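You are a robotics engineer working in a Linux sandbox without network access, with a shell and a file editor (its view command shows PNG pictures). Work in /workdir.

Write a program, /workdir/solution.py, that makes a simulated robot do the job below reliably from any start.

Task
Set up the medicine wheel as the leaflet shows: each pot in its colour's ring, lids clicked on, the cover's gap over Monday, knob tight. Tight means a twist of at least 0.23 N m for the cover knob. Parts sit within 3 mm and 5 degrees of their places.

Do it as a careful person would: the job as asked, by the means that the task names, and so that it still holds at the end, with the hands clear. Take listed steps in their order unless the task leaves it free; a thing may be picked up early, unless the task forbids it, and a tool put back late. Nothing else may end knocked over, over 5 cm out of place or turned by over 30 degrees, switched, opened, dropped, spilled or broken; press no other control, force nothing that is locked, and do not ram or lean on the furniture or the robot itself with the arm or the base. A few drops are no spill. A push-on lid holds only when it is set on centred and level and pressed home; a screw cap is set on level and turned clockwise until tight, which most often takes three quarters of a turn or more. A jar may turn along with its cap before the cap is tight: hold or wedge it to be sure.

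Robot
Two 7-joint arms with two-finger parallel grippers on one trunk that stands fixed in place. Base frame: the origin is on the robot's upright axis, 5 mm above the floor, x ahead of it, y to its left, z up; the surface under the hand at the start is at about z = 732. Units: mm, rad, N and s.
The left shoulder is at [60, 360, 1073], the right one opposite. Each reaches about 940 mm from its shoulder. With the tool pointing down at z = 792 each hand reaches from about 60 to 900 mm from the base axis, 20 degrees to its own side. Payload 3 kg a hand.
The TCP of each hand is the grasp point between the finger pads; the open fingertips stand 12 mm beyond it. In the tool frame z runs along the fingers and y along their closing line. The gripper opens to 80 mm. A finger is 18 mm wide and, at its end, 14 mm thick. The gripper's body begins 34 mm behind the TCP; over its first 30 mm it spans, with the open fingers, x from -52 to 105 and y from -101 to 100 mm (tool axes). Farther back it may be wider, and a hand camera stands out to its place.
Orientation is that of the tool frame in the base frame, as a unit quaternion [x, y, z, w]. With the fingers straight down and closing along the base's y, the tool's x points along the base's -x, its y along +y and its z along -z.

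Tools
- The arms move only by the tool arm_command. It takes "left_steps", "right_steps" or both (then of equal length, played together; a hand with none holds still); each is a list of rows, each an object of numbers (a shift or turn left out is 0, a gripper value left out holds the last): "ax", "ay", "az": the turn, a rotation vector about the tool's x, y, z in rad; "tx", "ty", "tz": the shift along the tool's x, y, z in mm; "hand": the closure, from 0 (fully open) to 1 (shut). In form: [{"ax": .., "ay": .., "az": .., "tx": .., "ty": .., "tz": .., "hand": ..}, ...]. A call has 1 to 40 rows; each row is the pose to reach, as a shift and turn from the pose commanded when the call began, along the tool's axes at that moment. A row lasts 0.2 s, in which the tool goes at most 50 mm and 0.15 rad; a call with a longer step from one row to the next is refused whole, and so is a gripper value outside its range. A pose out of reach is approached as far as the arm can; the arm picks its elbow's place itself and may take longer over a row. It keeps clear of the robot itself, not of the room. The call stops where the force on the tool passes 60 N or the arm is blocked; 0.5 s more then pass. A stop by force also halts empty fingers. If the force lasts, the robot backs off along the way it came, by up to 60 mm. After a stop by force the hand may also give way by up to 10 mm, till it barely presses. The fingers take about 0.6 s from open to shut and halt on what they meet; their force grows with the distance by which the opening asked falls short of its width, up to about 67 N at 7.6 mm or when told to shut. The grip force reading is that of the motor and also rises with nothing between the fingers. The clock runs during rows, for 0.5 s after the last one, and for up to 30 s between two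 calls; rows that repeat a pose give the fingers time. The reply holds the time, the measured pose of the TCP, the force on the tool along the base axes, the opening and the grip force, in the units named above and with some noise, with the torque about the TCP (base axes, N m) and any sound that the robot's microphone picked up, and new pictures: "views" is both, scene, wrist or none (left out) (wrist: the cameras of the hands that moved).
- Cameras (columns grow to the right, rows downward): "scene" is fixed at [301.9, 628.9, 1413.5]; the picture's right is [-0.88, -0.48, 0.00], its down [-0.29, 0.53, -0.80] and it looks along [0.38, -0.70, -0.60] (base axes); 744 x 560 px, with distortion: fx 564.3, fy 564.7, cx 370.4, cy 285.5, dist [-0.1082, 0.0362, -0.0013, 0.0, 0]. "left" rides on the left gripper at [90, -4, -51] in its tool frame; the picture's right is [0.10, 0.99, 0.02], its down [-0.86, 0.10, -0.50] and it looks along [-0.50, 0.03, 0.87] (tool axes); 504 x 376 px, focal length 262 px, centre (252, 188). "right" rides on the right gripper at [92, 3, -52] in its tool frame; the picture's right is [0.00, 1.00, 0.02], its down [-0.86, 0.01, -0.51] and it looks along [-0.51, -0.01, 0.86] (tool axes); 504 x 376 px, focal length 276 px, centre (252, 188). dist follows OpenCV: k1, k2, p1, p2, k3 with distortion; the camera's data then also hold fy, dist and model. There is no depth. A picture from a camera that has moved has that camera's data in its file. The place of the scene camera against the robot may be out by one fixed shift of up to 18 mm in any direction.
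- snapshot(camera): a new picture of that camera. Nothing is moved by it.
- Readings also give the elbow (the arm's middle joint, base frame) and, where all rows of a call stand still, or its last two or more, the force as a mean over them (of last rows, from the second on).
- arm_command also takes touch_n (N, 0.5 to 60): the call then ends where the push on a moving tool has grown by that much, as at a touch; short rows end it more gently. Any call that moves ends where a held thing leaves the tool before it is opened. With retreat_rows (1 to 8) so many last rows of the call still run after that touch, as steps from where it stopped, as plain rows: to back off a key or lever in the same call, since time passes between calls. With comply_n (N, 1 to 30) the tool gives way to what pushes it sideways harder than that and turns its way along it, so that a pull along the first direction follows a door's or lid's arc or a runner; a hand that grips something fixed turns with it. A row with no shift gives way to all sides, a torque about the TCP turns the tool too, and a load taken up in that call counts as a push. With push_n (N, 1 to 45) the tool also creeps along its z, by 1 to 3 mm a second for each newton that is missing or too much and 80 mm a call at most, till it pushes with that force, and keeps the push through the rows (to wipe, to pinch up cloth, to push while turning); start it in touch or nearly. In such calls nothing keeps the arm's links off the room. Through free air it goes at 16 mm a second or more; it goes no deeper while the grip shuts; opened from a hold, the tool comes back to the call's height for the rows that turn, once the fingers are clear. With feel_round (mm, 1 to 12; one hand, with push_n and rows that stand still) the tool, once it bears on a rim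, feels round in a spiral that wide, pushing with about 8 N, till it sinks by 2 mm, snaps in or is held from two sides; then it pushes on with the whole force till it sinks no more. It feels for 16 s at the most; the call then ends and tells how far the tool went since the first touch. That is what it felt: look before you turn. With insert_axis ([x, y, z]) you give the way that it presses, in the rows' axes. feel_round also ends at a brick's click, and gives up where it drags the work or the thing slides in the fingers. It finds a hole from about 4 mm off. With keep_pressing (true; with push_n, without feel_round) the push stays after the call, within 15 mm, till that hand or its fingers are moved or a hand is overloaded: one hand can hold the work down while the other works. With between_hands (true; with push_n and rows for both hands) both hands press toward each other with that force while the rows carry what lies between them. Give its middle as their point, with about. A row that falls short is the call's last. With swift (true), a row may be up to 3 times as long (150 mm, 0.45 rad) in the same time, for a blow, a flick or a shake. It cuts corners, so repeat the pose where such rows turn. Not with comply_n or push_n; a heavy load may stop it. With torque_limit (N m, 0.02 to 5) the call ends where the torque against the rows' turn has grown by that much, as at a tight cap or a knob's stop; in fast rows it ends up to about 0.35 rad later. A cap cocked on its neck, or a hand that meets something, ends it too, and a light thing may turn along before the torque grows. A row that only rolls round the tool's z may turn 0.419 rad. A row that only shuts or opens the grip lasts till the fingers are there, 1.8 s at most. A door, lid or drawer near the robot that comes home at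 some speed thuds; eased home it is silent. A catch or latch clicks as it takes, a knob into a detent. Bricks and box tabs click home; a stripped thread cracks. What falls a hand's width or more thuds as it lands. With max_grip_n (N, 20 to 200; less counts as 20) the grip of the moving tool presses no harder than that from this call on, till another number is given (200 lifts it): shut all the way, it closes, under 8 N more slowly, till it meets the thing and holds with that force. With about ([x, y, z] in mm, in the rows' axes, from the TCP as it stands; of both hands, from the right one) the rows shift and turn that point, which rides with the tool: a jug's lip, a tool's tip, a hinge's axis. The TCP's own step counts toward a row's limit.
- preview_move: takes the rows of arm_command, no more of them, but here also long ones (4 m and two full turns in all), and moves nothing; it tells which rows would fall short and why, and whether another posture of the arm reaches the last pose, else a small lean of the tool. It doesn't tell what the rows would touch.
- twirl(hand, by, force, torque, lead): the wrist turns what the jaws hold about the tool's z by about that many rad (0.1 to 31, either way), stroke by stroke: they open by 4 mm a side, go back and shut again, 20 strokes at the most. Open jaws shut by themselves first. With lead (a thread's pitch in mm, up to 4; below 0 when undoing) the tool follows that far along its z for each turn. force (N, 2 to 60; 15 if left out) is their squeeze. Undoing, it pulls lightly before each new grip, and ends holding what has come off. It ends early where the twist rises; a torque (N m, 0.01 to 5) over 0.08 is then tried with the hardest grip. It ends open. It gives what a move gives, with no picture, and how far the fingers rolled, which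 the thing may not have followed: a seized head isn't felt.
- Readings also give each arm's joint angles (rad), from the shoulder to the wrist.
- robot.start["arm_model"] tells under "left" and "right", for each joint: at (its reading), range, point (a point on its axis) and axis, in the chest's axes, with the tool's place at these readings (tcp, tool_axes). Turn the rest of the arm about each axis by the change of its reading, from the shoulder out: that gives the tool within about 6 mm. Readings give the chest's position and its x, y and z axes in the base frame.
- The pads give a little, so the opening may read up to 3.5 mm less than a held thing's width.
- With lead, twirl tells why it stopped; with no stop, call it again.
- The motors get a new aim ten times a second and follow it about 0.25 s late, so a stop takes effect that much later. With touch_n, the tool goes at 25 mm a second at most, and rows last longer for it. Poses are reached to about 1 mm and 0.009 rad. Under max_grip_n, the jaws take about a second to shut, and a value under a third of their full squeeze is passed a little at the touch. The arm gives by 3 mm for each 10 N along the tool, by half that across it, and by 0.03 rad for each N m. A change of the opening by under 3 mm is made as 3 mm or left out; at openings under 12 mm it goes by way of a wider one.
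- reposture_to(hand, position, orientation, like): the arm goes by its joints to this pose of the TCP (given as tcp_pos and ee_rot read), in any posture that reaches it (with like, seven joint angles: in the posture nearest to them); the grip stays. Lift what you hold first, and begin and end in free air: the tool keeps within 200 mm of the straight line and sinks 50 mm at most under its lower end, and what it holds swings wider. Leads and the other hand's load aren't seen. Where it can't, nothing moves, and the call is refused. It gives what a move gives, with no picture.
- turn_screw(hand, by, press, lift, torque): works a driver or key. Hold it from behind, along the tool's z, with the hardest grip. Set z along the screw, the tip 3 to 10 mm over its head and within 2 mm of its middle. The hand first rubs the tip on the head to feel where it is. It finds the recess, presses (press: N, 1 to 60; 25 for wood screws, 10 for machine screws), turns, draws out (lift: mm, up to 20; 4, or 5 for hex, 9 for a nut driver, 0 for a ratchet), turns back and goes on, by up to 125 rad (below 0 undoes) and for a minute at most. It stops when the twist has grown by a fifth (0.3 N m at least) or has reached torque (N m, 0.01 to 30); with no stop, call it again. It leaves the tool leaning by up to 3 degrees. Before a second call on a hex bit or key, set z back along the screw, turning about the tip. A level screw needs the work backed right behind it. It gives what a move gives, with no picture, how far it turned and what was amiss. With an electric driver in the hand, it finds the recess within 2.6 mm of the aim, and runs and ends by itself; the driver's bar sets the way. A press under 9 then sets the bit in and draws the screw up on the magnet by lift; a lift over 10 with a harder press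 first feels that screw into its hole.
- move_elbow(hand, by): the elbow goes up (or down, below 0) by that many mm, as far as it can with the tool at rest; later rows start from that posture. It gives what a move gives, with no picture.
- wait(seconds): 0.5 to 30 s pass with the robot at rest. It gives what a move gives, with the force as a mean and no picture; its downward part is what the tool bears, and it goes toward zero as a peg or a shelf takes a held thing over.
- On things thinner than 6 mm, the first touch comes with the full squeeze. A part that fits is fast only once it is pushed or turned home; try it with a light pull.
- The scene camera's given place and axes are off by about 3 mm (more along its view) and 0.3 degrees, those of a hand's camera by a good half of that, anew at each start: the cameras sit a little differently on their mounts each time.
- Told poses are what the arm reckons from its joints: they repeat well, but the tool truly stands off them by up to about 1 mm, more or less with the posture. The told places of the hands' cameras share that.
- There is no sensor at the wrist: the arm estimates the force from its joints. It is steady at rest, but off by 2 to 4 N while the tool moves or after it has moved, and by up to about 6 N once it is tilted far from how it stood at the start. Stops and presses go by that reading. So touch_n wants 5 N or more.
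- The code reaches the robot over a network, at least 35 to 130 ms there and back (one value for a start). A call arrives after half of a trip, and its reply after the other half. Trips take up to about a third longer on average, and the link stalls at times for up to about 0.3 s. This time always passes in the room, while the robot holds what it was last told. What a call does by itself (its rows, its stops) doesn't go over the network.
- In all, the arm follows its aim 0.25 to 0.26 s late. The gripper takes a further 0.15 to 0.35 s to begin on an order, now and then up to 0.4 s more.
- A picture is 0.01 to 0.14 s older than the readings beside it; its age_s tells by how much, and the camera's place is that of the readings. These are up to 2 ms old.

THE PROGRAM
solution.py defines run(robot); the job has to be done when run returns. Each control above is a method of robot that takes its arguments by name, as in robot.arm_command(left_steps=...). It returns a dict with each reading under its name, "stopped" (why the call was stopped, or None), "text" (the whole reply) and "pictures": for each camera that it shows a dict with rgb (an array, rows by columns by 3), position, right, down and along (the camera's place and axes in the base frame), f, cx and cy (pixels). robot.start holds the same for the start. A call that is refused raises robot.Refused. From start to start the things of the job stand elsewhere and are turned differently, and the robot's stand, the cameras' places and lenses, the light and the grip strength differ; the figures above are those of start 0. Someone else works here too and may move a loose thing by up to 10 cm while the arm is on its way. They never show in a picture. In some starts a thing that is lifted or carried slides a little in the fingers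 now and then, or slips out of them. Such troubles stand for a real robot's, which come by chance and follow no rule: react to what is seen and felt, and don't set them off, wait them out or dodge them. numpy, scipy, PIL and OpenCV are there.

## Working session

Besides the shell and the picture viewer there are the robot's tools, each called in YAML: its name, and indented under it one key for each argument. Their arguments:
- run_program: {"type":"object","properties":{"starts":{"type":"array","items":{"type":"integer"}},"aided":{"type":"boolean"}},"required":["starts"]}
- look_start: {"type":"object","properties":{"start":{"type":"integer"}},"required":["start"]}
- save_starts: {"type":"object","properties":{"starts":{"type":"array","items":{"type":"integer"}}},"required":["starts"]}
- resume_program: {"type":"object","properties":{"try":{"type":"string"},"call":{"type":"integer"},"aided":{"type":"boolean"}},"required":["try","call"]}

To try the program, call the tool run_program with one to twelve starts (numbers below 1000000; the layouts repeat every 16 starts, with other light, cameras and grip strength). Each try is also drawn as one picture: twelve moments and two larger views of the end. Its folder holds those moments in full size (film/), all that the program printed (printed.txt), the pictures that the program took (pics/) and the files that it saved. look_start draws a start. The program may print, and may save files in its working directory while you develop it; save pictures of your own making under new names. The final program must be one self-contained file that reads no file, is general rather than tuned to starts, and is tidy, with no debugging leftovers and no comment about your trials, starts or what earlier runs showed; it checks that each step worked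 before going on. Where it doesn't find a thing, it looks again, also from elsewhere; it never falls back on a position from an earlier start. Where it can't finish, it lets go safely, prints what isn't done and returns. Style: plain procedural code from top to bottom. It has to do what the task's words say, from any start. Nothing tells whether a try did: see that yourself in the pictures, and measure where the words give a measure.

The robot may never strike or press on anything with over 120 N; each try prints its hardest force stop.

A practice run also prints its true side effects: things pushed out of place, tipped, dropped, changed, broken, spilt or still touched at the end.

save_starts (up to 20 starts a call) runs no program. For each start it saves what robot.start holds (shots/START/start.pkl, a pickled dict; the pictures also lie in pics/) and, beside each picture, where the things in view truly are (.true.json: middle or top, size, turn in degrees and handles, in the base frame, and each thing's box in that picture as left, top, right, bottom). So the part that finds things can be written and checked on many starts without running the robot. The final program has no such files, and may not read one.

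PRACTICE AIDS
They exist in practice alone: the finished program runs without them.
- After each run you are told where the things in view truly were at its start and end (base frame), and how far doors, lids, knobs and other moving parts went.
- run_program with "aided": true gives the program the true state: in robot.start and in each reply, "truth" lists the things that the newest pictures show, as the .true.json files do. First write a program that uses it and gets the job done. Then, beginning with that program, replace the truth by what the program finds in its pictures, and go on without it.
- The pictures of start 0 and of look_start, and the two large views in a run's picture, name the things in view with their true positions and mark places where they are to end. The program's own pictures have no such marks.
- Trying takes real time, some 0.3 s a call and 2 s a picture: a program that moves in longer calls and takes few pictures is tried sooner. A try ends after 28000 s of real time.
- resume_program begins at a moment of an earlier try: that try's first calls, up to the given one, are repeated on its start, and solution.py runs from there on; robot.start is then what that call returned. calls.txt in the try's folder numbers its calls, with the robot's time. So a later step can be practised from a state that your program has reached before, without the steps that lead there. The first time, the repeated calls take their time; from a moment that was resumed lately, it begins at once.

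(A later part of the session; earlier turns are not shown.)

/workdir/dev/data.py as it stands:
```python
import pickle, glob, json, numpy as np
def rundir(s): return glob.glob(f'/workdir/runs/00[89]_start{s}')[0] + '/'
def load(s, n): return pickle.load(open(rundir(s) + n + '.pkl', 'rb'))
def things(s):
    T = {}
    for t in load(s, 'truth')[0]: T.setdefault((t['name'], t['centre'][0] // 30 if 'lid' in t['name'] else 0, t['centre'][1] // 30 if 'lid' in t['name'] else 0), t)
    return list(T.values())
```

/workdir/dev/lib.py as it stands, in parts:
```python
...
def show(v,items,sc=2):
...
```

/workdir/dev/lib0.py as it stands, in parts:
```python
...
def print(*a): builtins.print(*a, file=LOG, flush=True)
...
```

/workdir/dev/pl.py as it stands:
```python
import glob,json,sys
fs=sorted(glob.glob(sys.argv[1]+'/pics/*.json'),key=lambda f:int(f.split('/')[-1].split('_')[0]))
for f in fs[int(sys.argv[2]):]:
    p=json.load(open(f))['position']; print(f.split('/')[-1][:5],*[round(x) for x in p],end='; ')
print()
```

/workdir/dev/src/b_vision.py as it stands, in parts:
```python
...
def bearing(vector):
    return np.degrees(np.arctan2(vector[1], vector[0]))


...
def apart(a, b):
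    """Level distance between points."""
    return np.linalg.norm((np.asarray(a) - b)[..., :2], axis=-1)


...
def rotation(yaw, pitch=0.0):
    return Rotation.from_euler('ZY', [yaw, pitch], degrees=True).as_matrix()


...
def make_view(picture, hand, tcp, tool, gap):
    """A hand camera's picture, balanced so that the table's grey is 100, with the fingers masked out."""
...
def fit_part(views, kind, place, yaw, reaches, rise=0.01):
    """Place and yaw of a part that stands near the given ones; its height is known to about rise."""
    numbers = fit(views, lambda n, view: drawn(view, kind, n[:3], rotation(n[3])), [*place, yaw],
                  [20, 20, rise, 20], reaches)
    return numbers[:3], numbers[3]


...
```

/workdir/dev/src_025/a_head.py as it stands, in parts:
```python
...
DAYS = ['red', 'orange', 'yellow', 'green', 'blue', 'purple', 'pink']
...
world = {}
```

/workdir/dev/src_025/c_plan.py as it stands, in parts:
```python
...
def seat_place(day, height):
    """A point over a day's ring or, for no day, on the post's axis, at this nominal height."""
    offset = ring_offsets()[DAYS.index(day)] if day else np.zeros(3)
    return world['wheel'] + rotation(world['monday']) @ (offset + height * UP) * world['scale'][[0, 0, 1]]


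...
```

View /workdir/dev/m2.png

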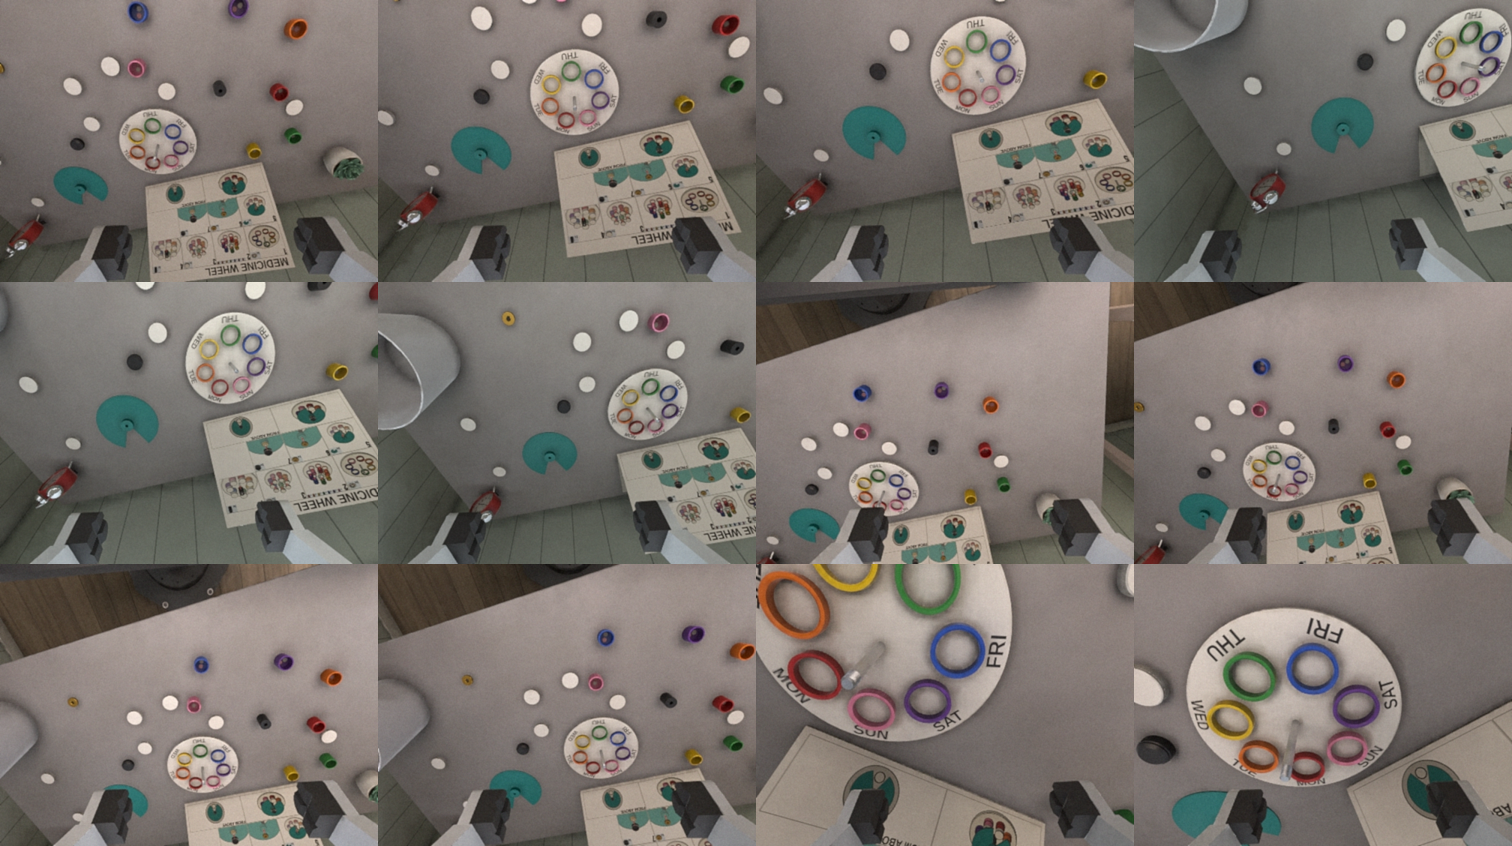

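View /workdir/dev/m.png

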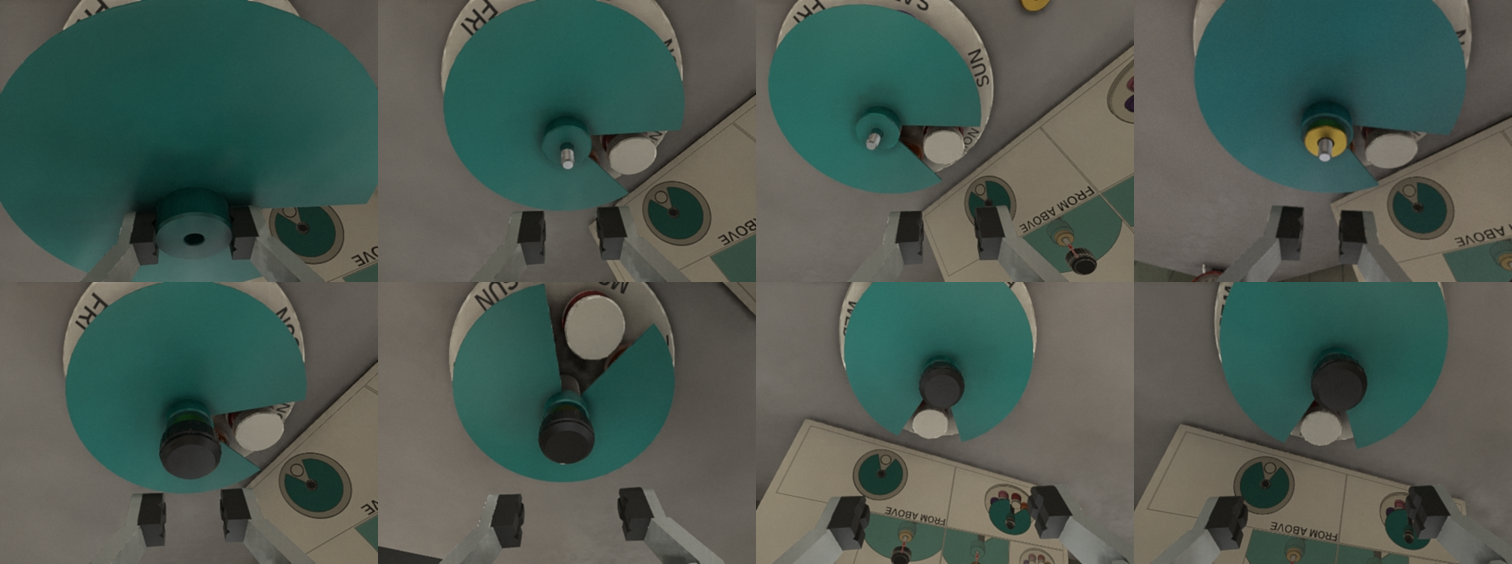

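```bash
cd /workdir; cat dev/lib.py; sed -n 100,260p solution.py; cat runs/029_start255/pics/461_right.json
```

```text
import glob, pickle, time, sys
exec(''.join(open(f).read() for f in sorted(glob.glob('/workdir/dev/src/[a-y]_*.py'))))
from data import load, things, rundir
def mk(s,n):
    p=load(s,n); return make_view(p,{'l':'left','r':'right'}[n[1]],p['tcp'],p['R'],80)
def begin(s):
    st=load(s,'start'); world.clear()
    world.update(mount=dict(left=np.zeros(6),right=np.zeros(6)),parts=[],scale=np.ones(2),table=(st['left_tcp_pos'][2]+st['right_tcp_pos'][2])/2-330)
    return [mk(s,f's{h}{k}') for k in range(6) for h in 'lr']
NAME={'lid':'pot lid','sleeve':'centre sleeve','cover':'slotted cover','washer':'thick washer','knob':'cover knob','wheel':'medicine wheel base',**{d:d+' pot' for d in DAYS}}
def show(v,items,sc=2):
    im=cv2.resize(np.clip(v['rgb']*1.3,0,255).astype(np.uint8),None,fx=sc,fy=sc,interpolation=cv2.INTER_CUBIC)
    im[cv2.resize(v['free'],None,fx=sc,fy=sc)==0,2]//=2
    for kind,place,turn in items:
        px,n,c=drawn(v,kind,place,turn); o,f,sh=edge_offsets(v,px,n,c,3)
        for u,a,b,d in zip(px,o,f,sh):
            if d: cv2.circle(im,tuple(((u+.5)*sc-.5).round().astype(int)),1,(0,255,0) if b and abs(a)<1 else (255,0,255),-1)
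    return im

def begin2(s):
    raw,T,z=pickle.load(open(glob.glob(f'/workdir/runs/*_start{s}/scan.pkl')[-1],'rb')); world.clear()
    world.update(mount=dict(left=np.zeros(6),right=np.zeros(6)),parts=[],scale=np.ones(2),table=z,high=z+430)
    V=[make_view(*r) for r in raw[:48]]; tr=[]
    for k in range(0,len(V),6): tr+=zip(V[k+2:k+4],V[k:k+2],V[k+4:k+6])
    return tr,T
def topmap(P,T,z0):
    im=np.zeros((500,800,3),np.uint8); P=P[np.argsort(P[:,2])]; P=P[(P[:,2]>z0-12)&(abs(P[:,1])<799)&(abs(P[:,0]-650)<499)]
    c=cv2.applyColorMap(np.clip((P[:,2]-z0)/320*235+20,0,255).astype(np.uint8)[:,None],cv2.COLORMAP_TURBO)[:,0,::-1]; c[P[:,2]<z0+15]=60
    for d in ((0,0),(0,1),(1,0),(1,1)): im[np.clip(((1150-P[:,0])/2).astype(int)+d[0],0,499),np.clip(((800-P[:,1])/2).astype(int)+d[1],0,799)]=c
    for t in T:
        if t['name'] in NAME.values(): continue
        b=t['centre']+np.array([[1,1,0],[1,-1,0],[-1,-1,0],[-1,1,0]])*np.array(t['size'])/2@rotation(t['yaw']).T
        u=np.c_[(800-b[:,1])/2,(1150-b[:,0])/2].astype(np.int32); cv2.polylines(im,[u],True,(255,255,255)); cv2.putText(im,f"{t['name'][:8]} {t['foot_top_z'][1]-z0:.0f}",tuple(u.min(0)),0,.4,(255,255,255))
    return im
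def trace(*a): pass
def vload(run,n):
    d=glob.glob(f'/workdir/runs/{run}' if '_' in str(run) else f'/workdir/runs/*_start{run}'); d=sorted(d)[-1]
    raw,w,T=pickle.load(open(f'{d}/v{n}.pkl','rb')); world.clear(); world.update(w)
    try: world['obstacles']=pickle.load(open(d+'/obstacles.pkl','rb'))
    except Exception: pass
    v=make_view(*raw); v['truth']=T; return v
def TT(T):
    if isinstance(T,dict): T=list(T.values())[0]
    if isinstance(T,dict): T=T['things']
    return T or []
def rdir(s): return sorted(glob.glob(f'/workdir/runs/*_start{s}'))[-1]
import re
np.set_printoptions(precision=2,suppress=True,linewidth=220)

# ---------------------------------------------------------------- pictures

def make_view(picture, hand, tcp, tool, gap):
    """A hand camera's picture, balanced so that the table's grey is 100, with the fingers masked out."""
    rgb = cv2.GaussianBlur(picture['rgb'].astype(np.float32), (0, 0), 0.7)
    coarse = cv2.blur(rgb, (5, 5))[::4, ::4].reshape(-1, 3) + 1
    cast = np.log(coarse[:, [0, 2]] / coarse[:, [1]])
    counts = ndimage.gaussian_filter(np.histogram2d(*cast.T, bins=50, range=[[-0.25, 0.25]] * 2)[0], 1)
    off_grey = np.linalg.norm(cast + 0.245 - np.array(np.unravel_index(counts.argmax(), counts.shape)) / 100, axis=1)
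    grey = coarse[off_grey < off_grey.min() + 0.04]
    rgb *= 100 / np.median(grey) * grey.mean() / grey.mean(0)
    u, _, v = np.linalg.svd([picture['right'], picture['down'], picture['along']])
    view = dict(hand=hand, tcp=tcp, tool=tool, rgb=rgb, axes=u @ v, eye=np.array(picture['position'], float),
                f=picture['f'], centre=np.array([picture['cx'] - 0.5, picture['cy']]),
                free=np.zeros(rgb.shape[:2], np.uint8))
    view['free'][3:-3, 3:-3] = 1
    for side in (1, -1):
        finger = [(x, side * (gap / 2 + y), z) for x in (-11.5, 12)
                  for y, z in ((-1, 14), (17, 14), (30, -18), (32, -45), (-1, -45))]
        mask_out(view, tcp + np.array(finger) @ tool.T)
    return view


def camera(view, mount=None):
    """Place and axes of a view's camera, corrected for how it sits on its bracket."""
    mount = world['mount'][view['hand']] if mount is None else mount
    twist = Rotation.from_rotvec(view['tool'] @ mount[3:], degrees=True).as_matrix()
    return view['eye'] + view['tool'] @ mount[:3], view['axes'] @ twist.T


def project(view, points, mount=None):
    eye, axes = camera(view, mount)
    local = (points - eye) @ axes.T
    return local[..., :2] / np.maximum(local[..., 2:], 1) * view['f'] + view['centre']


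def on_level(view, pixel, z):
    """Where the ray through a pixel meets the level z."""
    eye, axes = camera(view)
    ray = np.append((pixel - view['centre']) / view['f'], 1) @ axes
    return eye + ray * (z - eye[2]) / min(ray[2], -0.05)


def sample(image, pixels):
    """Values of an image at a two-dimensional array of pixels, 0 outside it."""
    return cv2.remap(image, pixels.astype(np.float32), None, cv2.INTER_LINEAR)


def mask_out(view, points):
    cv2.fillConvexPoly(view['free'], cv2.convexHull(project(view, points).astype(np.int32)), 0)


def hsv(rgb):
    """Hue, saturation and value of a picture."""
    return cv2.split(cv2.cvtColor(rgb, cv2.COLOR_RGB2HSV))


def blobs(view, kind):
    """Centre and area of each patch that has the colour of this kind of part."""
    hue, saturation, value = hsv(view['rgb'])
    if kind in HUE:
        masks = [(abs(wrapped(hue - HUE[kind])) < width) & (saturation > 0.2) for width in (12, 22)]
    elif kind == 'lid':
        masks = [(value > level) & (saturation < 0.2) for level in (85, 100, 118, 140, 165)]
    else:
        masks = [(value < level) & (saturation < 0.4) for level in (36, 44, 54, 66, 80)]
    found = []
    for mask in masks:
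        _, _, stats, centres = cv2.connectedComponentsWithStats(mask * view['free'])
        found += [(centre, area) for centre, (_, _, width, height, area) in zip(centres[1:], stats[1:])
                  if area > max(40, 0.25 * width * height)]
    return found


# ---------------------------------------------------------------- fitting outlines to pictures
# An outline has a row of nine numbers for each point: its place, the edge's direction there, and the
# colour that grows toward the edge's left.

def tint(kind):
    if kind not in HUE:
        return LIGHT if kind == 'lid' else -LIGHT
    return np.cos(np.radians(HUE[kind] - np.array([0, 120, 240]))) * 0.82


def edge(points, directions, colour):
    return np.hstack(np.broadcast_arrays(points, directions, colour))


def arc(radius, z, colour, first=0.0, last=360.0, count=32, at=0.0):
    angles = first + (last - first) * (np.arange(count) + 0.5) / count
    return edge(at + radius * heading(angles) + z * UP, heading(angles + 90), colour)


def line(start, end, colour, count):
    return edge(np.linspace(start, end, count + 2)[1:-1], (end - start) / np.linalg.norm(end - start), colour)


def silhouette(eye, radius, bottom, top, colour, at=0.0):
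    """Outline of an upright cylinder seen from the eye."""
    near = bearing(eye - at)
    half = np.degrees(np.arccos(radius / max(apart(eye, at), 1.02 * radius)))
    left, right = at + radius * heading(near - half), at + radius * heading(near + half)
    count = int((top - bottom) / 5)
    return np.vstack([arc(radius, top, colour, near + half, near + 360 - half, 18, at),
                      arc(radius, bottom, colour, near - half, near + half, 12, at),
                      line(left + top * UP, left + bottom * UP, colour, count),
                      line(right + bottom * UP, right + top * UP, colour, count)])


def wheel_outline(eye):
    """Outline of the plate, its rings and the parts on it, less the edges that those parts hide."""
    seated = {(part['kind'], part['day']): part for part in world['parts'] if part['seated']}
    edges = [arc(SHAPE['wheel'][0], 11.6, LIGHT, count=120)]
    blocks = [(0.0, 4.5, 90.0)] + [(0.0, 14.5, 55.0)] * (('sleeve', None) in seated)
    for day, at in zip(DAYS, ring_offsets()):
        edges.append(silhouette(eye, SHAPE['ring'][0], 14.2, SHAPE['ring'][1], tint(day), at))
        if ('lid', day) in seated:
            edges.append(arc(19.7, 51.3, LIGHT, at=at))
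            blocks.append((at, 20.5, 51.0))
        elif (day, day) in seated:
            edges.append(arc(16.7, 47.3, tint(day), at=at))
            blocks.append((at, 18.0, 47.0))
        else:
            edges.append(arc(17.45, 22.6, -tint(day), bearing(eye - at) - 70, bearing(eye - at) + 70, 12, at))
    edges = np.vstack(edges)
    ray = eye - edges[:, :3]
    for at, radius, top in blocks:
        nearest = ((at - edges[:, :3]) * ray)[:, :2].sum(1) / apart(ray, 0) ** 2
        share = np.minimum(np.maximum(nearest, 0), (top - edges[:, 2]) / ray[:, 2])
        edges[(share >= 0) & (apart(edges[:, :3] + share[:, None] * ray, at) < radius), 6:] = 0
    if cover := seated.get(('cover', None)):
        radius, level = SHAPE['cover'][0], SEAT['cover'][1] + SHAPE['cover'][1] / 2
        through = (edges[:, :3] + ray * (level - edges[:, 2:3]) / ray[:, 2:]) @ rotation(cover['yaw'])
        edges[(apart(through, 0) < radius + 2) & (abs(bearing(through.T)) > HALF_GAP - 2), 6:] = 0
        gap = cover['yaw'] + HALF_GAP + 4, cover['yaw'] + 356 - HALF_GAP
        edges = np.vstack([edges, arc(radius, level, tint('cover'), *gap, 80)])
    if ('washer', None) in seated:
        edges = np.vstack([edges, arc(SHAPE['washer'][0], SEAT['washer'][1] + SHAPE['washer'][1] - 0.4, tint('washer'),
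                                      bearing(eye) + 70, bearing(eye) + 290, 20)])
    return edges


def outline(kind, eye):
    """Outline of a part of nominal size in its own frame. The cover's gap and Monday lie along x."""
    (radius, height), colour = SHAPE[kind], tint(kind)
    if kind == 'wheel':
        return wheel_outline(eye)
    if kind == 'lid' and np.linalg.norm(eye) > 160:
        return arc(radius, height - 0.3, colour)
    if kind == 'cover':
        return np.vstack([arc(radius, height / 2, colour, HALF_GAP, 360 - HALF_GAP, 60),
                          line(30 * heading(HALF_GAP) + UP * 1.5, radius * heading(HALF_GAP) + UP * 1.5, colour, 16),
                          line(radius * heading(-HALF_GAP) + UP * 1.5, 30 * heading(-HALF_GAP) + UP * 1.5, colour, 16),
                          arc(4.4, SHAPE['hub'][1] - 0.5, -LIGHT, count=16)])
    edges = silhouette(eye, radius, 1.0 if kind in DAYS else 0.4, 13.0 if kind == 'knob' else height - 0.4, colour)
    if kind in ('sleeve', 'washer', 'hub'):
        return np.vstack([edges, arc(4.4, height - 0.5, -LIGHT, count=12)])
    return edges


{"position": [690.3, -21.0, 1017.4], "right": [0.8002, 0.5986, 0.0367], "down": [0.481, -0.6772, 0.5569], "along": [0.3583, -0.4279, -0.8298], "f": 276.9, "cx": 252.0, "cy": 188.0, "age_s": 0.047}
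```

```bash
cd /workdir/dev; cat > y1.py <<'EOF'
from lib import *
import json
from PIL import Image
def pv(run,n):
    f=glob.glob(f'/workdir/runs/{run}/pics/{n}_*.png')[0]; p=json.load(open(f[:-3]+'json')); p['rgb']=np.array(Image.open(f).convert('RGB'))
    hand='left' if 'left' in f else 'right'
    C=np.array([p['right'],p['down'],p['along']]); M=np.array([[0,1,0],[-.86,0,-.51],[-.51,0,.86]])
    tool=C.T@M; tcp=np.array(p['position'])-tool@[91,0,-51]
    return make_view(p,hand,tcp,tool,60)
world.clear(); world.update(mount=dict(left=np.zeros(6),right=np.zeros(6)),parts=[],scale=np.array([1.06,1.03]),table=792.5,wheel=np.array([701.5,-128,792.5]),monday=6.0)
ims=[]
for n in (411,418,434,441,458,461,462,476,478,485,500,511,514,590,592,593):
    v=pv('029_start255',n)
    world['parts']=[dict(kind=k,day=d,seated=True) for d in DAYS for k in (d,'lid')]+[dict(kind='sleeve',day=None,seated=True)]
    if n>450: world['parts']+=[dict(kind='cover',day=None,seated=True,yaw=1.0)]
    pw,yw=fit_part([v],'wheel',world['wheel'],6.0,(8,5,3,2,1.5),3)
    pc,yc=fit_part([v],'cover',seat_place(None,54.3),8.0,(14,9,6,4,2,1.5),3)
    pl,_=fit_part([v],'lid',seat_place('red',40)+(pc-seat_place(None,54.3)),0,(9,6,4,2,1.5))
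    print(n,v['hand'],'wheel',pw,round(yw,1),'cover',pc,round(yc,1),'lid',round(bearing(pl-pc),1),round(apart(pl,pc),1))
    if n in (461,514,593): ims.append(show(v,[('wheel',pw,rotation(yw)),('cover',pc,rotation(yc))],1))
Image.fromarray(np.hstack(ims)).save('m.png')
EOF
python3 y1.py
```

```text
411 right wheel [ 702.16 -123.96  793.73] 6.4 cover [ 706.95 -124.48  848.46] 8.0 lid 0.9 64.0
418 right wheel [ 702.3 -124.   794.4] 6.6 cover [ 701.31 -124.58  848.62] 8.4 lid 7.3 67.8
434 right wheel [ 699.42 -126.65  794.64] 6.5 cover [ 704.51 -132.73  850.84] 6.8 lid 12.7 60.2
441 right wheel [ 699.26 -126.76  794.46] 6.5 cover [ 699.55 -124.82  846.42] -3.9 lid 5.3 68.5
458 right wheel [ 704.22 -124.22  795.42] 7.6 cover [ 704.36 -124.17  851.53] 9.0 lid 7.8 63.4
461 right wheel [ 703.89 -124.08  795.45] 7.7 cover [ 704.07 -124.    851.62] 8.9 lid 7.7 64.1
462 right wheel [ 703.8 -124.1  795.2] 7.8 cover [ 703.91 -124.1   851.3 ] 8.8 lid 7.7 64.1
476 left wheel [ 702.43 -127.86  794.94] 8.8 cover [ 702.87 -125.78  852.54] 9.5 lid 7.9 62.8
478 left wheel [ 702.31 -128.19  794.75] 8.9 cover [ 702.77 -125.89  852.37] 9.5 lid 7.9 62.9
485 left wheel [ 702.75 -125.63  796.22] 6.7 cover [ 702.87 -125.6   852.23] 9.2 lid 7.7 63.1
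500 right wheel [ 706.24 -128.99  795.18] 7.7 cover [ 707.09 -128.81  849.64] 9.0 lid 7.0 64.0
511 right wheel [ 704.87 -124.03  795.38] 7.7 cover [ 705.   -123.92  851.49] 9.0 lid 7.9 63.6
514 right wheel [ 706.5  -129.01  795.15] 7.6 cover [ 706.72 -129.    851.26] 8.7 lid 7.6 64.9
590 right wheel [ 698.84 -126.31  794.81] 7.1 cover [ 699.11 -126.29  851.07] 8.9 lid 7.1 64.6
592 right wheel [ 698.89 -126.38  795.  ] 6.9 cover [ 698.97 -126.53  851.18] 8.9 lid 6.9 63.7
593 right wheel [ 698.81 -126.51  795.08] 7.0 cover [ 699.   -126.62  851.21] 9.0 lid 7.0 63.6
```

```bash
cd /workdir; cmp solution.py runs/029_start248/solution.py && echo identical
```

```text
identical
```

run_program:
  starts: [256,257,258,259,260,261,262,263]

```text
start 256: the program ran to its end; ended at 1021 s after 633 calls; force stops 0; side effects: none; picture: runs/030_start256/film.png
truly, at the start (base frame, mm): medicine wheel base middle [716.0, -70.0, 776.0], turned -164.0 degrees; red pot middle [549.0, 131.0, 749.0], turned 94.0 degrees; orange pot middle [857.0, 265.0, 749.0], turned 15.0 degrees; yellow pot middle [757.0, 128.0, 749.0], turned 23.0 degrees; green pot middle [609.0, 289.0, 749.0], turned -124.0 degrees; blue pot middle [643.0, 160.0, 749.0], turned -118.0 degrees; purple pot middle [729.0, 191.0, 749.0], turned -26.0 degrees; centre sleeve middle [583.0, -23.0, 752.0], turned 19.0 degrees; slotted cover middle [737.0, -322.0, 741.0], turned 80.0 degrees; thick washer middle [462.0, -287.0, 736.0], turned -85.0 degrees; pot lid middle [553.0, -333.0, 738.0], turned 5.0 degrees; pot lid middle [857.0, -504.0, 738.0], turned 59.0 degrees; pot lid middle [624.0, -557.0, 738.0], turned -146.0 degrees; pot lid middle [559.0, -418.0, 738.0], turned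 -94.0 degrees; pot lid middle [580.0, -275.0, 738.0], turned 29.0 degrees; pot lid middle [365.0, -367.0, 738.0], turned 165.0 degrees
truly, at the end (base frame, mm): medicine wheel base middle [717.0, -70.0, 776.0], turned -164.0 degrees; blue pot middle [707.0, -135.0, 762.0], turned -123.0 degrees; purple pot middle [660.0, -102.0, 762.0], turned -27.0 degrees; pink pot middle [657.0, -45.0, 762.0], turned -125.0 degrees; slotted cover middle [718.0, -74.0, 794.0], turned -163.0 degrees; pot lid middle [660.0, -102.0, 777.0], turned 3.0 degrees; pot lid middle [707.0, -135.0, 777.0], turned 78.0 degrees; pot lid middle [699.0, -7.0, 777.0], turned -144.0 degrees; pot lid middle [761.0, -119.0, 777.0], turned 47.0 degrees; cover knob middle [717.0, -70.0, 818.0], turned 11.0 degrees; book middle [312.0, -601.0, 831.0], turned 99.0 degrees; laundry detergent middle [524.0, 478.0, 881.0], turned 84.0 degrees
The purple pot is not seen in its seat; looking for it.
The red pot is not in the fingers; looking for it.
The knob took a twist of about 0.76 N m.

start 257: the program ran to its end; ended at 899 s after 601 calls; force stops 0; side effects: none; picture: runs/030_start257/film.png
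truly, at the start (base frame, mm): medicine wheel base middle [625.0, 78.0, 749.0], turned 93.0 degrees; red pot middle [506.0, -40.0, 719.0], turned 89.0 degrees; orange pot middle [613.0, 358.0, 719.0], turned 150.0 degrees; yellow pot middle [435.0, 263.0, 719.0], turned -15.0 degrees; green pot middle [455.0, 309.0, 719.0], turned 56.0 degrees; blue pot middle [377.0, 229.0, 719.0], turned -11.0 degrees; purple pot middle [584.0, 267.0, 719.0], turned 130.0 degrees; pink pot middle [406.0, 122.0, 719.0], turned 24.0 degrees; centre sleeve middle [722.0, 263.0, 722.0], turned 5.0 degrees; slotted cover middle [789.0, -228.0, 710.0], turned 74.0 degrees; thick washer middle [397.0, -12.0, 705.0], turned -107.0 degrees; pot lid middle [474.0, 158.0, 707.0], turned -66.0 degrees; pot lid middle [703.0, 431.0, 707.0], turned 157.0 degrees; pot lid middle [625.0, -366.0, 707.0], turned -96.0 degrees; pot lid middle [420.0, -330.0, 707.0], turned 108.0 degrees; pot lid middle [508.0, -104.0, 707.0], turned 175.0 degrees
truly, at the end (base frame, mm): medicine wheel base middle [628.0, 78.0, 749.0], turned 95.0 degrees; red pot middle [683.0, 82.0, 733.0], turned -2.0 degrees; orange pot middle [665.0, 38.0, 733.0], turned 10.0 degrees; yellow pot middle [620.0, 24.0, 733.0], turned -32.0 degrees; green pot middle [581.0, 51.0, 733.0], turned 4.0 degrees; purple pot middle [611.0, 130.0, 733.0], turned 86.0 degrees; pink pot middle [658.0, 123.0, 733.0], turned 18.0 degrees; centre sleeve middle [628.0, 78.0, 736.0], turned -2.0 degrees; slotted cover middle [625.0, 77.0, 767.0], turned 94.0 degrees; pot lid middle [581.0, 51.0, 749.0], turned -34.0 degrees; pot lid middle [658.0, 123.0, 749.0], turned 117.0 degrees; pot lid middle [578.0, 98.0, 749.0], turned -71.0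 degrees; pot lid middle [620.0, 24.0, 749.0], turned 169.0 degrees; pot lid middle [683.0, 82.0, 749.0], turned 176.0 degrees; pot lid middle [665.0, 38.0, 749.0], turned 156.0 degrees; pot lid middle [611.0, 130.0, 749.0], turned -168.0 degrees
The knob took a twist of about 0.76 N m.

start 258: the program ran to its end; ended at 850 s after 567 calls; force stops 0; side effects: none; picture: runs/030_start258/film.png
truly, at the start (base frame, mm): medicine wheel base middle [708.0, -113.0, 857.0], turned -110.0 degrees; red pot middle [856.0, 89.0, 828.0], turned -66.0 degrees; orange pot middle [766.0, 210.0, 828.0], turned -126.0 degrees; yellow pot middle [837.0, 205.0, 828.0], turned -90.0 degrees; green pot middle [484.0, 169.0, 828.0], turned -84.0 degrees; blue pot middle [510.0, 229.0, 828.0], turned -145.0 degrees; purple pot middle [752.0, 114.0, 828.0], turned 71.0 degrees; pink pot middle [654.0, 118.0, 828.0], turned -12.0 degrees; centre sleeve middle [458.0, 106.0, 831.0], turned 42.0 degrees; slotted cover middle [834.0, -382.0, 819.0], turned -3.0 degrees; thick washer middle [659.0, -386.0, 814.0], turned 78.0 degrees; pot lid middle [515.0, -24.0, 816.0], turned 73.0 degrees; pot lid middle [394.0, -253.0, 816.0], turned 82.0 degrees; pot lid middle [551.0, -508.0, 816.0], turned -156.0 degrees; pot lid middle [533.0, -347.0, 816.0], turned -23.0 degrees; pot lid middle [546.0, -265.0, 816.0], turned -175.0 degrees
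truly, at the end (base frame, mm): medicine wheel base middle [709.0, -114.0, 857.0], turned -110.0 degrees; red pot middle [651.0, -93.0, 842.0], turned -110.0 degrees; orange pot middle [689.0, -56.0, 842.0], turned -127.0 degrees; yellow pot middle [742.0, -62.0, 842.0], turned -102.0 degrees; green pot middle [770.0, -107.0, 842.0], turned -148.0 degrees; blue pot middle [752.0, -157.0, 842.0], turned -145.0 degrees; purple pot middle [701.0, -175.0, 842.0], turned 51.0 degrees; pink pot middle [657.0, -146.0, 842.0], turned -12.0 degrees; centre sleeve middle [708.0, -114.0, 845.0], turned 41.0 degrees; slotted cover middle [713.0, -115.0, 876.0], turned -109.0 degrees; thick washer middle [709.0, -114.0, 888.0], turned 77.0 degrees; pot lid middle [752.0, -157.0, 858.0], turned 73.0 degrees; pot lid middle [701.0, -175.0, 858.0], turned 83.0 degrees; pot lid middle [770.0, -107.0, 858.0], turned -157.0 degrees; pot lid middle [742.0, -62.0, 858.0], turned -22.0 degrees; pot lid middle [689.0, -56.0, 858.0], turned -175.0 degrees
The knob took a twist of about 0.65 N m.

start 259: the program ran to its end; ended at 854 s after 567 calls; force stops 0; side effects: none; picture: runs/030_start259/film.png
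truly, at the start (base frame, mm): medicine wheel base middle [551.0, -21.0, 810.0], turned -163.0 degrees; red pot middle [540.0, 276.0, 781.0], turned -143.0 degrees; orange pot middle [627.0, 147.0, 781.0], turned -32.0 degrees; yellow pot middle [815.0, -151.0, 781.0], turned -41.0 degrees; green pot middle [658.0, 329.0, 781.0], turned 119.0 degrees; blue pot middle [797.0, -38.0, 781.0], turned -102.0 degrees; purple pot middle [717.0, -26.0, 781.0], turned -5.0 degrees; pink pot middle [689.0, 172.0, 781.0], turned 67.0 degrees; centre sleeve middle [735.0, 195.0, 785.0], turned 89.0 degrees; slotted cover middle [776.0, -345.0, 773.0], turned -84.0 degrees; thick washer middle [586.0, -342.0, 768.0], turned -94.0 degrees; pot lid middle [522.0, -237.0, 770.0], turned 171.0 degrees; pot lid middle [845.0, -243.0, 770.0], turned 50.0 degrees; pot lid middle [748.0, -131.0, 770.0], turned 23.0 degrees; pot lid middle [604.0, -265.0, 770.0], turned 158.0 degrees; pot lid middle [809.0, 103.0, 770.0], turned -142.0 degrees
truly, at the end (base frame, mm): medicine wheel base middle [556.0, -23.0, 810.0], turned -163.0 degrees; red pot middle [538.0, 36.0, 795.0], turned -149.0 degrees; orange pot middle [591.0, 27.0, 795.0], turned -33.0 degrees; green pot middle [598.0, -68.0, 795.0], turned 116.0 degrees; blue pot middle [547.0, -83.0, 795.0], turned -104.0 degrees; purple pot middle [503.0, -53.0, 795.0], turned -3.0 degrees; pink pot middle [500.0, 0.0, 795.0], turned 69.0 degrees; centre sleeve middle [556.0, -23.0, 798.0], turned 87.0 degrees; slotted cover middle [557.0, -26.0, 827.0], turned -163.0 degrees; thick washer middle [556.0, -23.0, 840.0], turned -93.0 degrees; pot lid middle [547.0, -83.0, 810.0], turned 168.0 degrees; pot lid middle [591.0, 27.0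, 810.0], turned -171.0 degrees; pot lid middle [538.0, 36.0, 810.0], turned 22.0 degrees; pot lid middle [500.0, 0.0, 810.0], turned 178.0 degrees; cover knob middle [556.0, -23.0, 853.0], turned -24.0 degrees
The washer is not in the fingers; looking for it.
The knob took a twist of about 0.51 N m.

start 260: the program ran to its end; ended at 1038 s after 639 calls; force stops 0; side effects: none; picture: runs/030_start260/film.png
truly, at the start (base frame, mm): medicine wheel base middle [440.0, -24.0, 829.0], turned -172.0 degrees; red pot middle [721.0, 105.0, 798.0], turned -40.0 degrees; orange pot middle [720.0, 219.0, 798.0], turned 26.0 degrees; yellow pot middle [529.0, 316.0, 798.0], turned 38.0 degrees; green pot middle [623.0, 35.0, 798.0], turned 62.0 degrees; blue pot middle [502.0, 182.0, 798.0], turned -24.0 degrees; purple pot middle [676.0, 260.0, 798.0], turned -157.0 degrees; pink pot middle [746.0, 278.0, 798.0], turned 36.0 degrees; centre sleeve middle [716.0, 410.0, 802.0], turned 109.0 degrees; slotted cover middle [862.0, -356.0, 789.0], turned 126.0 degrees; thick washer middle [700.0, -330.0, 784.0], turned -75.0 degrees; pot lid middle [798.0, 42.0, 786.0], turned -27.0 degrees; pot lid middle [532.0, -348.0, 786.0], turned 94.0 degrees; pot lid middle [724.0, -59.0, 786.0], turned 30.0 degrees; pot lid middle [638.0, 219.0, 786.0], turned -72.0 degrees; pot lid middle [660.0, -374.0, 786.0], turned -83.0 degrees
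truly, at the end (base frame, mm): medicine wheel base middle [439.0, -25.0, 829.0], turned -172.0 degrees; red pot middle [430.0, 37.0, 813.0], turned -35.0 degrees; orange pot middle [482.0, 20.0, 813.0], turned 44.0 degrees; yellow pot middle [501.0, -31.0, 813.0], turned 35.0 degrees; green pot middle [474.0, -77.0, 813.0], turned 96.0 degrees; blue pot middle [420.0, -85.0, 813.0], turned 72.0 degrees; purple pot middle [381.0, -48.0, 813.0], turned 137.0 degrees; pink pot middle [385.0, 7.0, 813.0], turned 14.0 degrees; centre sleeve middle [439.0, -25.0, 816.0], turned 108.0 degrees; slotted cover middle [439.0, -29.0, 848.0], turned -172.0 degrees; thick washer middle [439.0, -25.0, 861.0], turned -76.0 degrees; pot lid middle [420.0, -85.0, 829.0], turned -13.0 degrees; pot lid middle [381.0, -48.0, 829.0], turned 136.0 degrees; pot lid middle [430.0, 37.0, 829.0], turned 28.0 degrees; pot lid middle [474.0, -77.0, 829.0], turned -70.0 degrees; pot lid middle [385.0, 7.0, 829.0], turned -57.0 degrees
The blue pot is not in the fingers; looking for it.
The knob took a twist of about 0.64 N m.

start 261: the program ran to its end; ended at 877 s after 582 calls; force stops 0; side effects: none; picture: runs/030_start261/film.png
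truly, at the start (base frame, mm): medicine wheel base middle [752.0, 50.0, 785.0], turned -93.0 degrees; red pot middle [859.0, 431.0, 757.0], turned -129.0 degrees; orange pot middle [890.0, 333.0, 757.0], turned 148.0 degrees; yellow pot middle [538.0, 135.0, 757.0], turned 58.0 degrees; green pot middle [901.0, 234.0, 757.0], turned -120.0 degrees; blue pot middle [635.0, 334.0, 757.0], turned 38.0 degrees; purple pot middle [744.0, 198.0, 757.0], turned 21.0 degrees; pink pot middle [782.0, 335.0, 757.0], turned -4.0 degrees; centre sleeve middle [581.0, 80.0, 760.0], turned -108.0 degrees; slotted cover middle [875.0, -257.0, 749.0], turned -107.0 degrees; thick washer middle [685.0, -424.0, 744.0], turned 86.0 degrees; pot lid middle [434.0, -284.0, 746.0], turned -63.0 degrees; pot lid middle [500.0, -220.0, 746.0], turned 71.0 degrees; pot lid middle [819.0, 231.0, 746.0], turned 77.0 degrees; pot lid middle [540.0, -315.0, 746.0], turned -33.0 degrees; pot lid middle [535.0, 17.0, 746.0], turned -95.0 degrees
truly, at the end (base frame, mm): medicine wheel base middle [751.0, 50.0, 785.0], turned -92.0 degrees; red pot middle [689.0, 53.0, 770.0], turned -139.0 degrees; orange pot middle [714.0, 100.0, 770.0], turned 160.0 degrees; yellow pot middle [768.0, 110.0, 770.0], turned 50.0 degrees; purple pot middle [763.0, -12.0, 770.0], turned 15.0 degrees; pink pot middle [710.0, 3.0, 770.0], turned -7.0 degrees; centre sleeve middle [751.0, 50.0, 774.0], turned -107.0 degrees; slotted cover middle [755.0, 50.0, 803.0], turned -92.0 degrees; thick washer middle [751.0, 51.0, 815.0], turned 100.0 degrees; pot lid middle [768.0, 110.0, 786.0], turned 73.0 degrees; pot lid middle [689.0, 53.0, 786.0], turned 102.0 degrees; pot lid middle [710.0, 3.0, 786.0], turned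 -36.0 degrees; pot lid middle [714.0, 100.0, 786.0], turned -96.0 degrees; pot lid middle [763.0, -12.0, 786.0], turned -129.0 degrees; cover knob middle [751.0, 50.0, 828.0], turned 91.0 degrees; dog food can middle [515.0, 284.0, 792.0], turned 100.0 degrees
The knob took a twist of about 0.70 N m.

start 262: the program ran to its end; ended at 863 s after 590 calls; force stops 0; side effects: none; picture: runs/030_start262/film.png
truly, at the start (base frame, mm): medicine wheel base middle [656.0, 17.0, 800.0], turned -80.0 degrees; red pot middle [766.0, 322.0, 773.0], turned -17.0 degrees; orange pot middle [715.0, 204.0, 773.0], turned -164.0 degrees; yellow pot middle [632.0, 246.0, 773.0], turned -46.0 degrees; green pot middle [796.0, 261.0, 773.0], turned 38.0 degrees; blue pot middle [692.0, 386.0, 773.0], turned -88.0 degrees; purple pot middle [444.0, 26.0, 773.0], turned 153.0 degrees; pink pot middle [465.0, 79.0, 773.0], turned 49.0 degrees; centre sleeve middle [480.0, 205.0, 776.0], turned 30.0 degrees; slotted cover middle [866.0, -233.0, 765.0], turned -80.0 degrees; thick washer middle [624.0, -141.0, 760.0], turned -89.0 degrees; pot lid middle [613.0, -279.0, 762.0], turned -2.0 degrees; pot lid middle [469.0, -116.0, 762.0], turned 28.0 degrees; pot lid middle [716.0, -149.0, 762.0], turned -96.0 degrees; pot lid middle [460.0, -273.0, 762.0], turned -8.0 degrees; pot lid middle [797.0, -59.0, 762.0], turned 87.0 degrees
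truly, at the end (base frame, mm): medicine wheel base middle [656.0, 16.0, 800.0], turned -80.0 degrees; red pot middle [601.0, 6.0, 786.0], turned -19.0 degrees; orange pot middle [613.0, 53.0, 786.0], turned -161.0 degrees; purple pot middle [678.0, -36.0, 786.0], turned 152.0 degrees; pink pot middle [630.0, -34.0, 786.0], turned 30.0 degrees; centre sleeve middle [656.0, 17.0, 789.0], turned 28.0 degrees; slotted cover middle [660.0, 17.0, 816.0], turned -81.0 degrees; thick washer middle [656.0, 16.0, 828.0], turned -91.0 degrees; pot lid middle [630.0, -34.0, 800.0], turned -4.0 degrees; pot lid middle [678.0, -36.0, 800.0], turned -10.0 degrees; pot lid middle [601.0, 6.0, 800.0], turned 142.0 degrees; pot lid middle [613.0, 53.0, 800.0], turned 24.0 degrees; cover knob middle [656.0, 16.0, 840.0], turned -1.0 degrees
The knob took a twist of about 0.61 N m.

start 263: the program ran to its end; ended at 839 s after 568 calls; force stops 0; side effects: none; picture: runs/030_start263/film.png
truly, at the start (base frame, mm): medicine wheel base middle [601.0, -138.0, 697.0], turned 57.0 degrees; red pot middle [541.0, 118.0, 671.0], turned -100.0 degrees; orange pot middle [806.0, -47.0, 671.0], turned -72.0 degrees; green pot middle [809.0, -114.0, 671.0], turned -95.0 degrees; blue pot middle [729.0, 265.0, 671.0], turned -90.0 degrees; purple pot middle [769.0, 184.0, 671.0], turned 117.0 degrees; pink pot middle [720.0, 88.0, 671.0], turned -92.0 degrees; centre sleeve middle [560.0, 230.0, 674.0], turned 115.0 degrees; slotted cover middle [885.0, -416.0, 663.0], turned -105.0 degrees; thick washer middle [570.0, -483.0, 659.0], turned 130.0 degrees; pot lid middle [489.0, -303.0, 661.0], turned 88.0 degrees; pot lid middle [418.0, -501.0, 661.0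], turned 39.0 degrees; pot lid middle [480.0, -428.0, 661.0], turned -22.0 degrees; pot lid middle [807.0, 127.0, 661.0], turned 174.0 degrees; pot lid middle [620.0, -523.0, 661.0], turned -115.0 degrees; pot lid middle [570.0, -421.0, 661.0], turned 32.0 degrees
truly, at the end (base frame, mm): medicine wheel base middle [604.0, -137.0, 697.0], turned 61.0 degrees; red pot middle [654.0, -166.0, 684.0], turned -93.0 degrees; orange pot middle [613.0, -194.0, 684.0], turned -52.0 degrees; yellow pot middle [565.0, -180.0, 684.0], turned -13.0 degrees; green pot middle [546.0, -133.0, 684.0], turned -36.0 degrees; blue pot middle [571.0, -90.0, 684.0], turned -88.0 degrees; purple pot middle [621.0, -82.0, 684.0], turned 119.0 degrees; pink pot middle [657.0, -116.0, 684.0], turned -89.0 degrees; centre sleeve middle [604.0, -137.0, 687.0], turned 117.0 degrees; slotted cover middle [601.0, -135.0, 713.0], turned 61.0 degrees; pot lid middle [546.0, -133.0, 698.0], turned 95.0 degrees; pot lid middle [613.0, -194.0, 698.0], turned 14.0 degrees; pot lid middle [571.0, -90.0, 698.0], turned -16.0 degrees; pot lid middle [654.0, -166.0, 698.0], turned 105.0 degrees; pot lid middle [621.0, -82.0, 698.0], turned -105.0 degrees; pot lid middle [565.0, -180.0, 698.0], turned 78.0 degrees
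The knob took a twist of about 0.75 N m.
```

```bash
cd /workdir
python3 - <<'EOF'
import glob
from PIL import Image, ImageDraw
ims=[]
for s in range(256,264):
    fs=sorted(glob.glob(f'/workdir/runs/030_start{s}/pics/*.png'))
    im=Image.open(fs[-3]).convert('RGB').resize((378,282)); ImageDraw.Draw(im).text((5,5),str(s),fill=(255,0,0)); ims.append(im)
W,H=ims[0].size
m=Image.new('RGB',(W*4,H*2))
for i,im in enumerate(ims): m.paste(im,((i%4)*W,(i//4)*H))
m.save('/workdir/dev/m.png')
EOF
python3 dev/pl.py runs/030_start256 60 | cut -c1-1300
```

```text
126_l 654 -25 921; 128_l 691 207 875; 131_l 691 207 820; 137_l 695 -12 892; 140_l 696 -12 820; 146_l 695 -12 896; 149_l 390 -72 902; 151_l 390 -73 845; 157_l 575 -1 916; 160_l 575 0 845; 166_l 576 -1 922; 169_l 654 244 902; 171_l 654 242 844; 177_l 586 -47 916; 180_l 585 -47 844; 186_l 586 -47 923; 189_l 752 -159 1056; 191_l 765 31 1055; 193_l 536 16 1055; 195_l 532 -212 1056; 198_l 748 -161 931; 200_l 728 -16 930; 202_l 580 -24 930; 204_l 576 -170 930; 207_l 543 222 905; 209_l 543 222 846; 217_l 705 69 1056; 220_l 624 282 1056; 222_l 403 218 1056; 223_l 403 218 1056; 225_l 647 93 919; 227_l 596 230 919; 230_l 454 190 919; 232_l 482 46 919; 234_l 542 224 903; 236_l 542 224 845; 243_l 695 84 917; 245_l 696 85 845; 251_l 696 85 923; 254_l 762 290 889; 256_l 762 288 832; 262_l 706 68 904; 264_l 705 69 833; 271_l 706 68 910; 276_r 559 132 906; 278_r 559 131 847; 285_r 619 -161 918; 287_r 619 -159 847; 293_r 621 -160 926; 295_r 550 205 865; 297_r 551 205 809; 304_r 703 -205 880; 306_r 704 -206 809; 312_r 704 -205 884; 315_r 317 -292 905; 317_r 317 -293 825; 324_r 736 10 903; 326_r 736 10 856; 332_r 736 11 925; 341_r 557 -359 906; 343_r 557 -360 826; 351_r 790 -98 904; 353_r 791 -97 856; 359_r 790 -98 925; 367_r 478 -284 905;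 369_r 479 -285 825; 377_r 587 -50 905; 379_r 588 -51 856; 38
```

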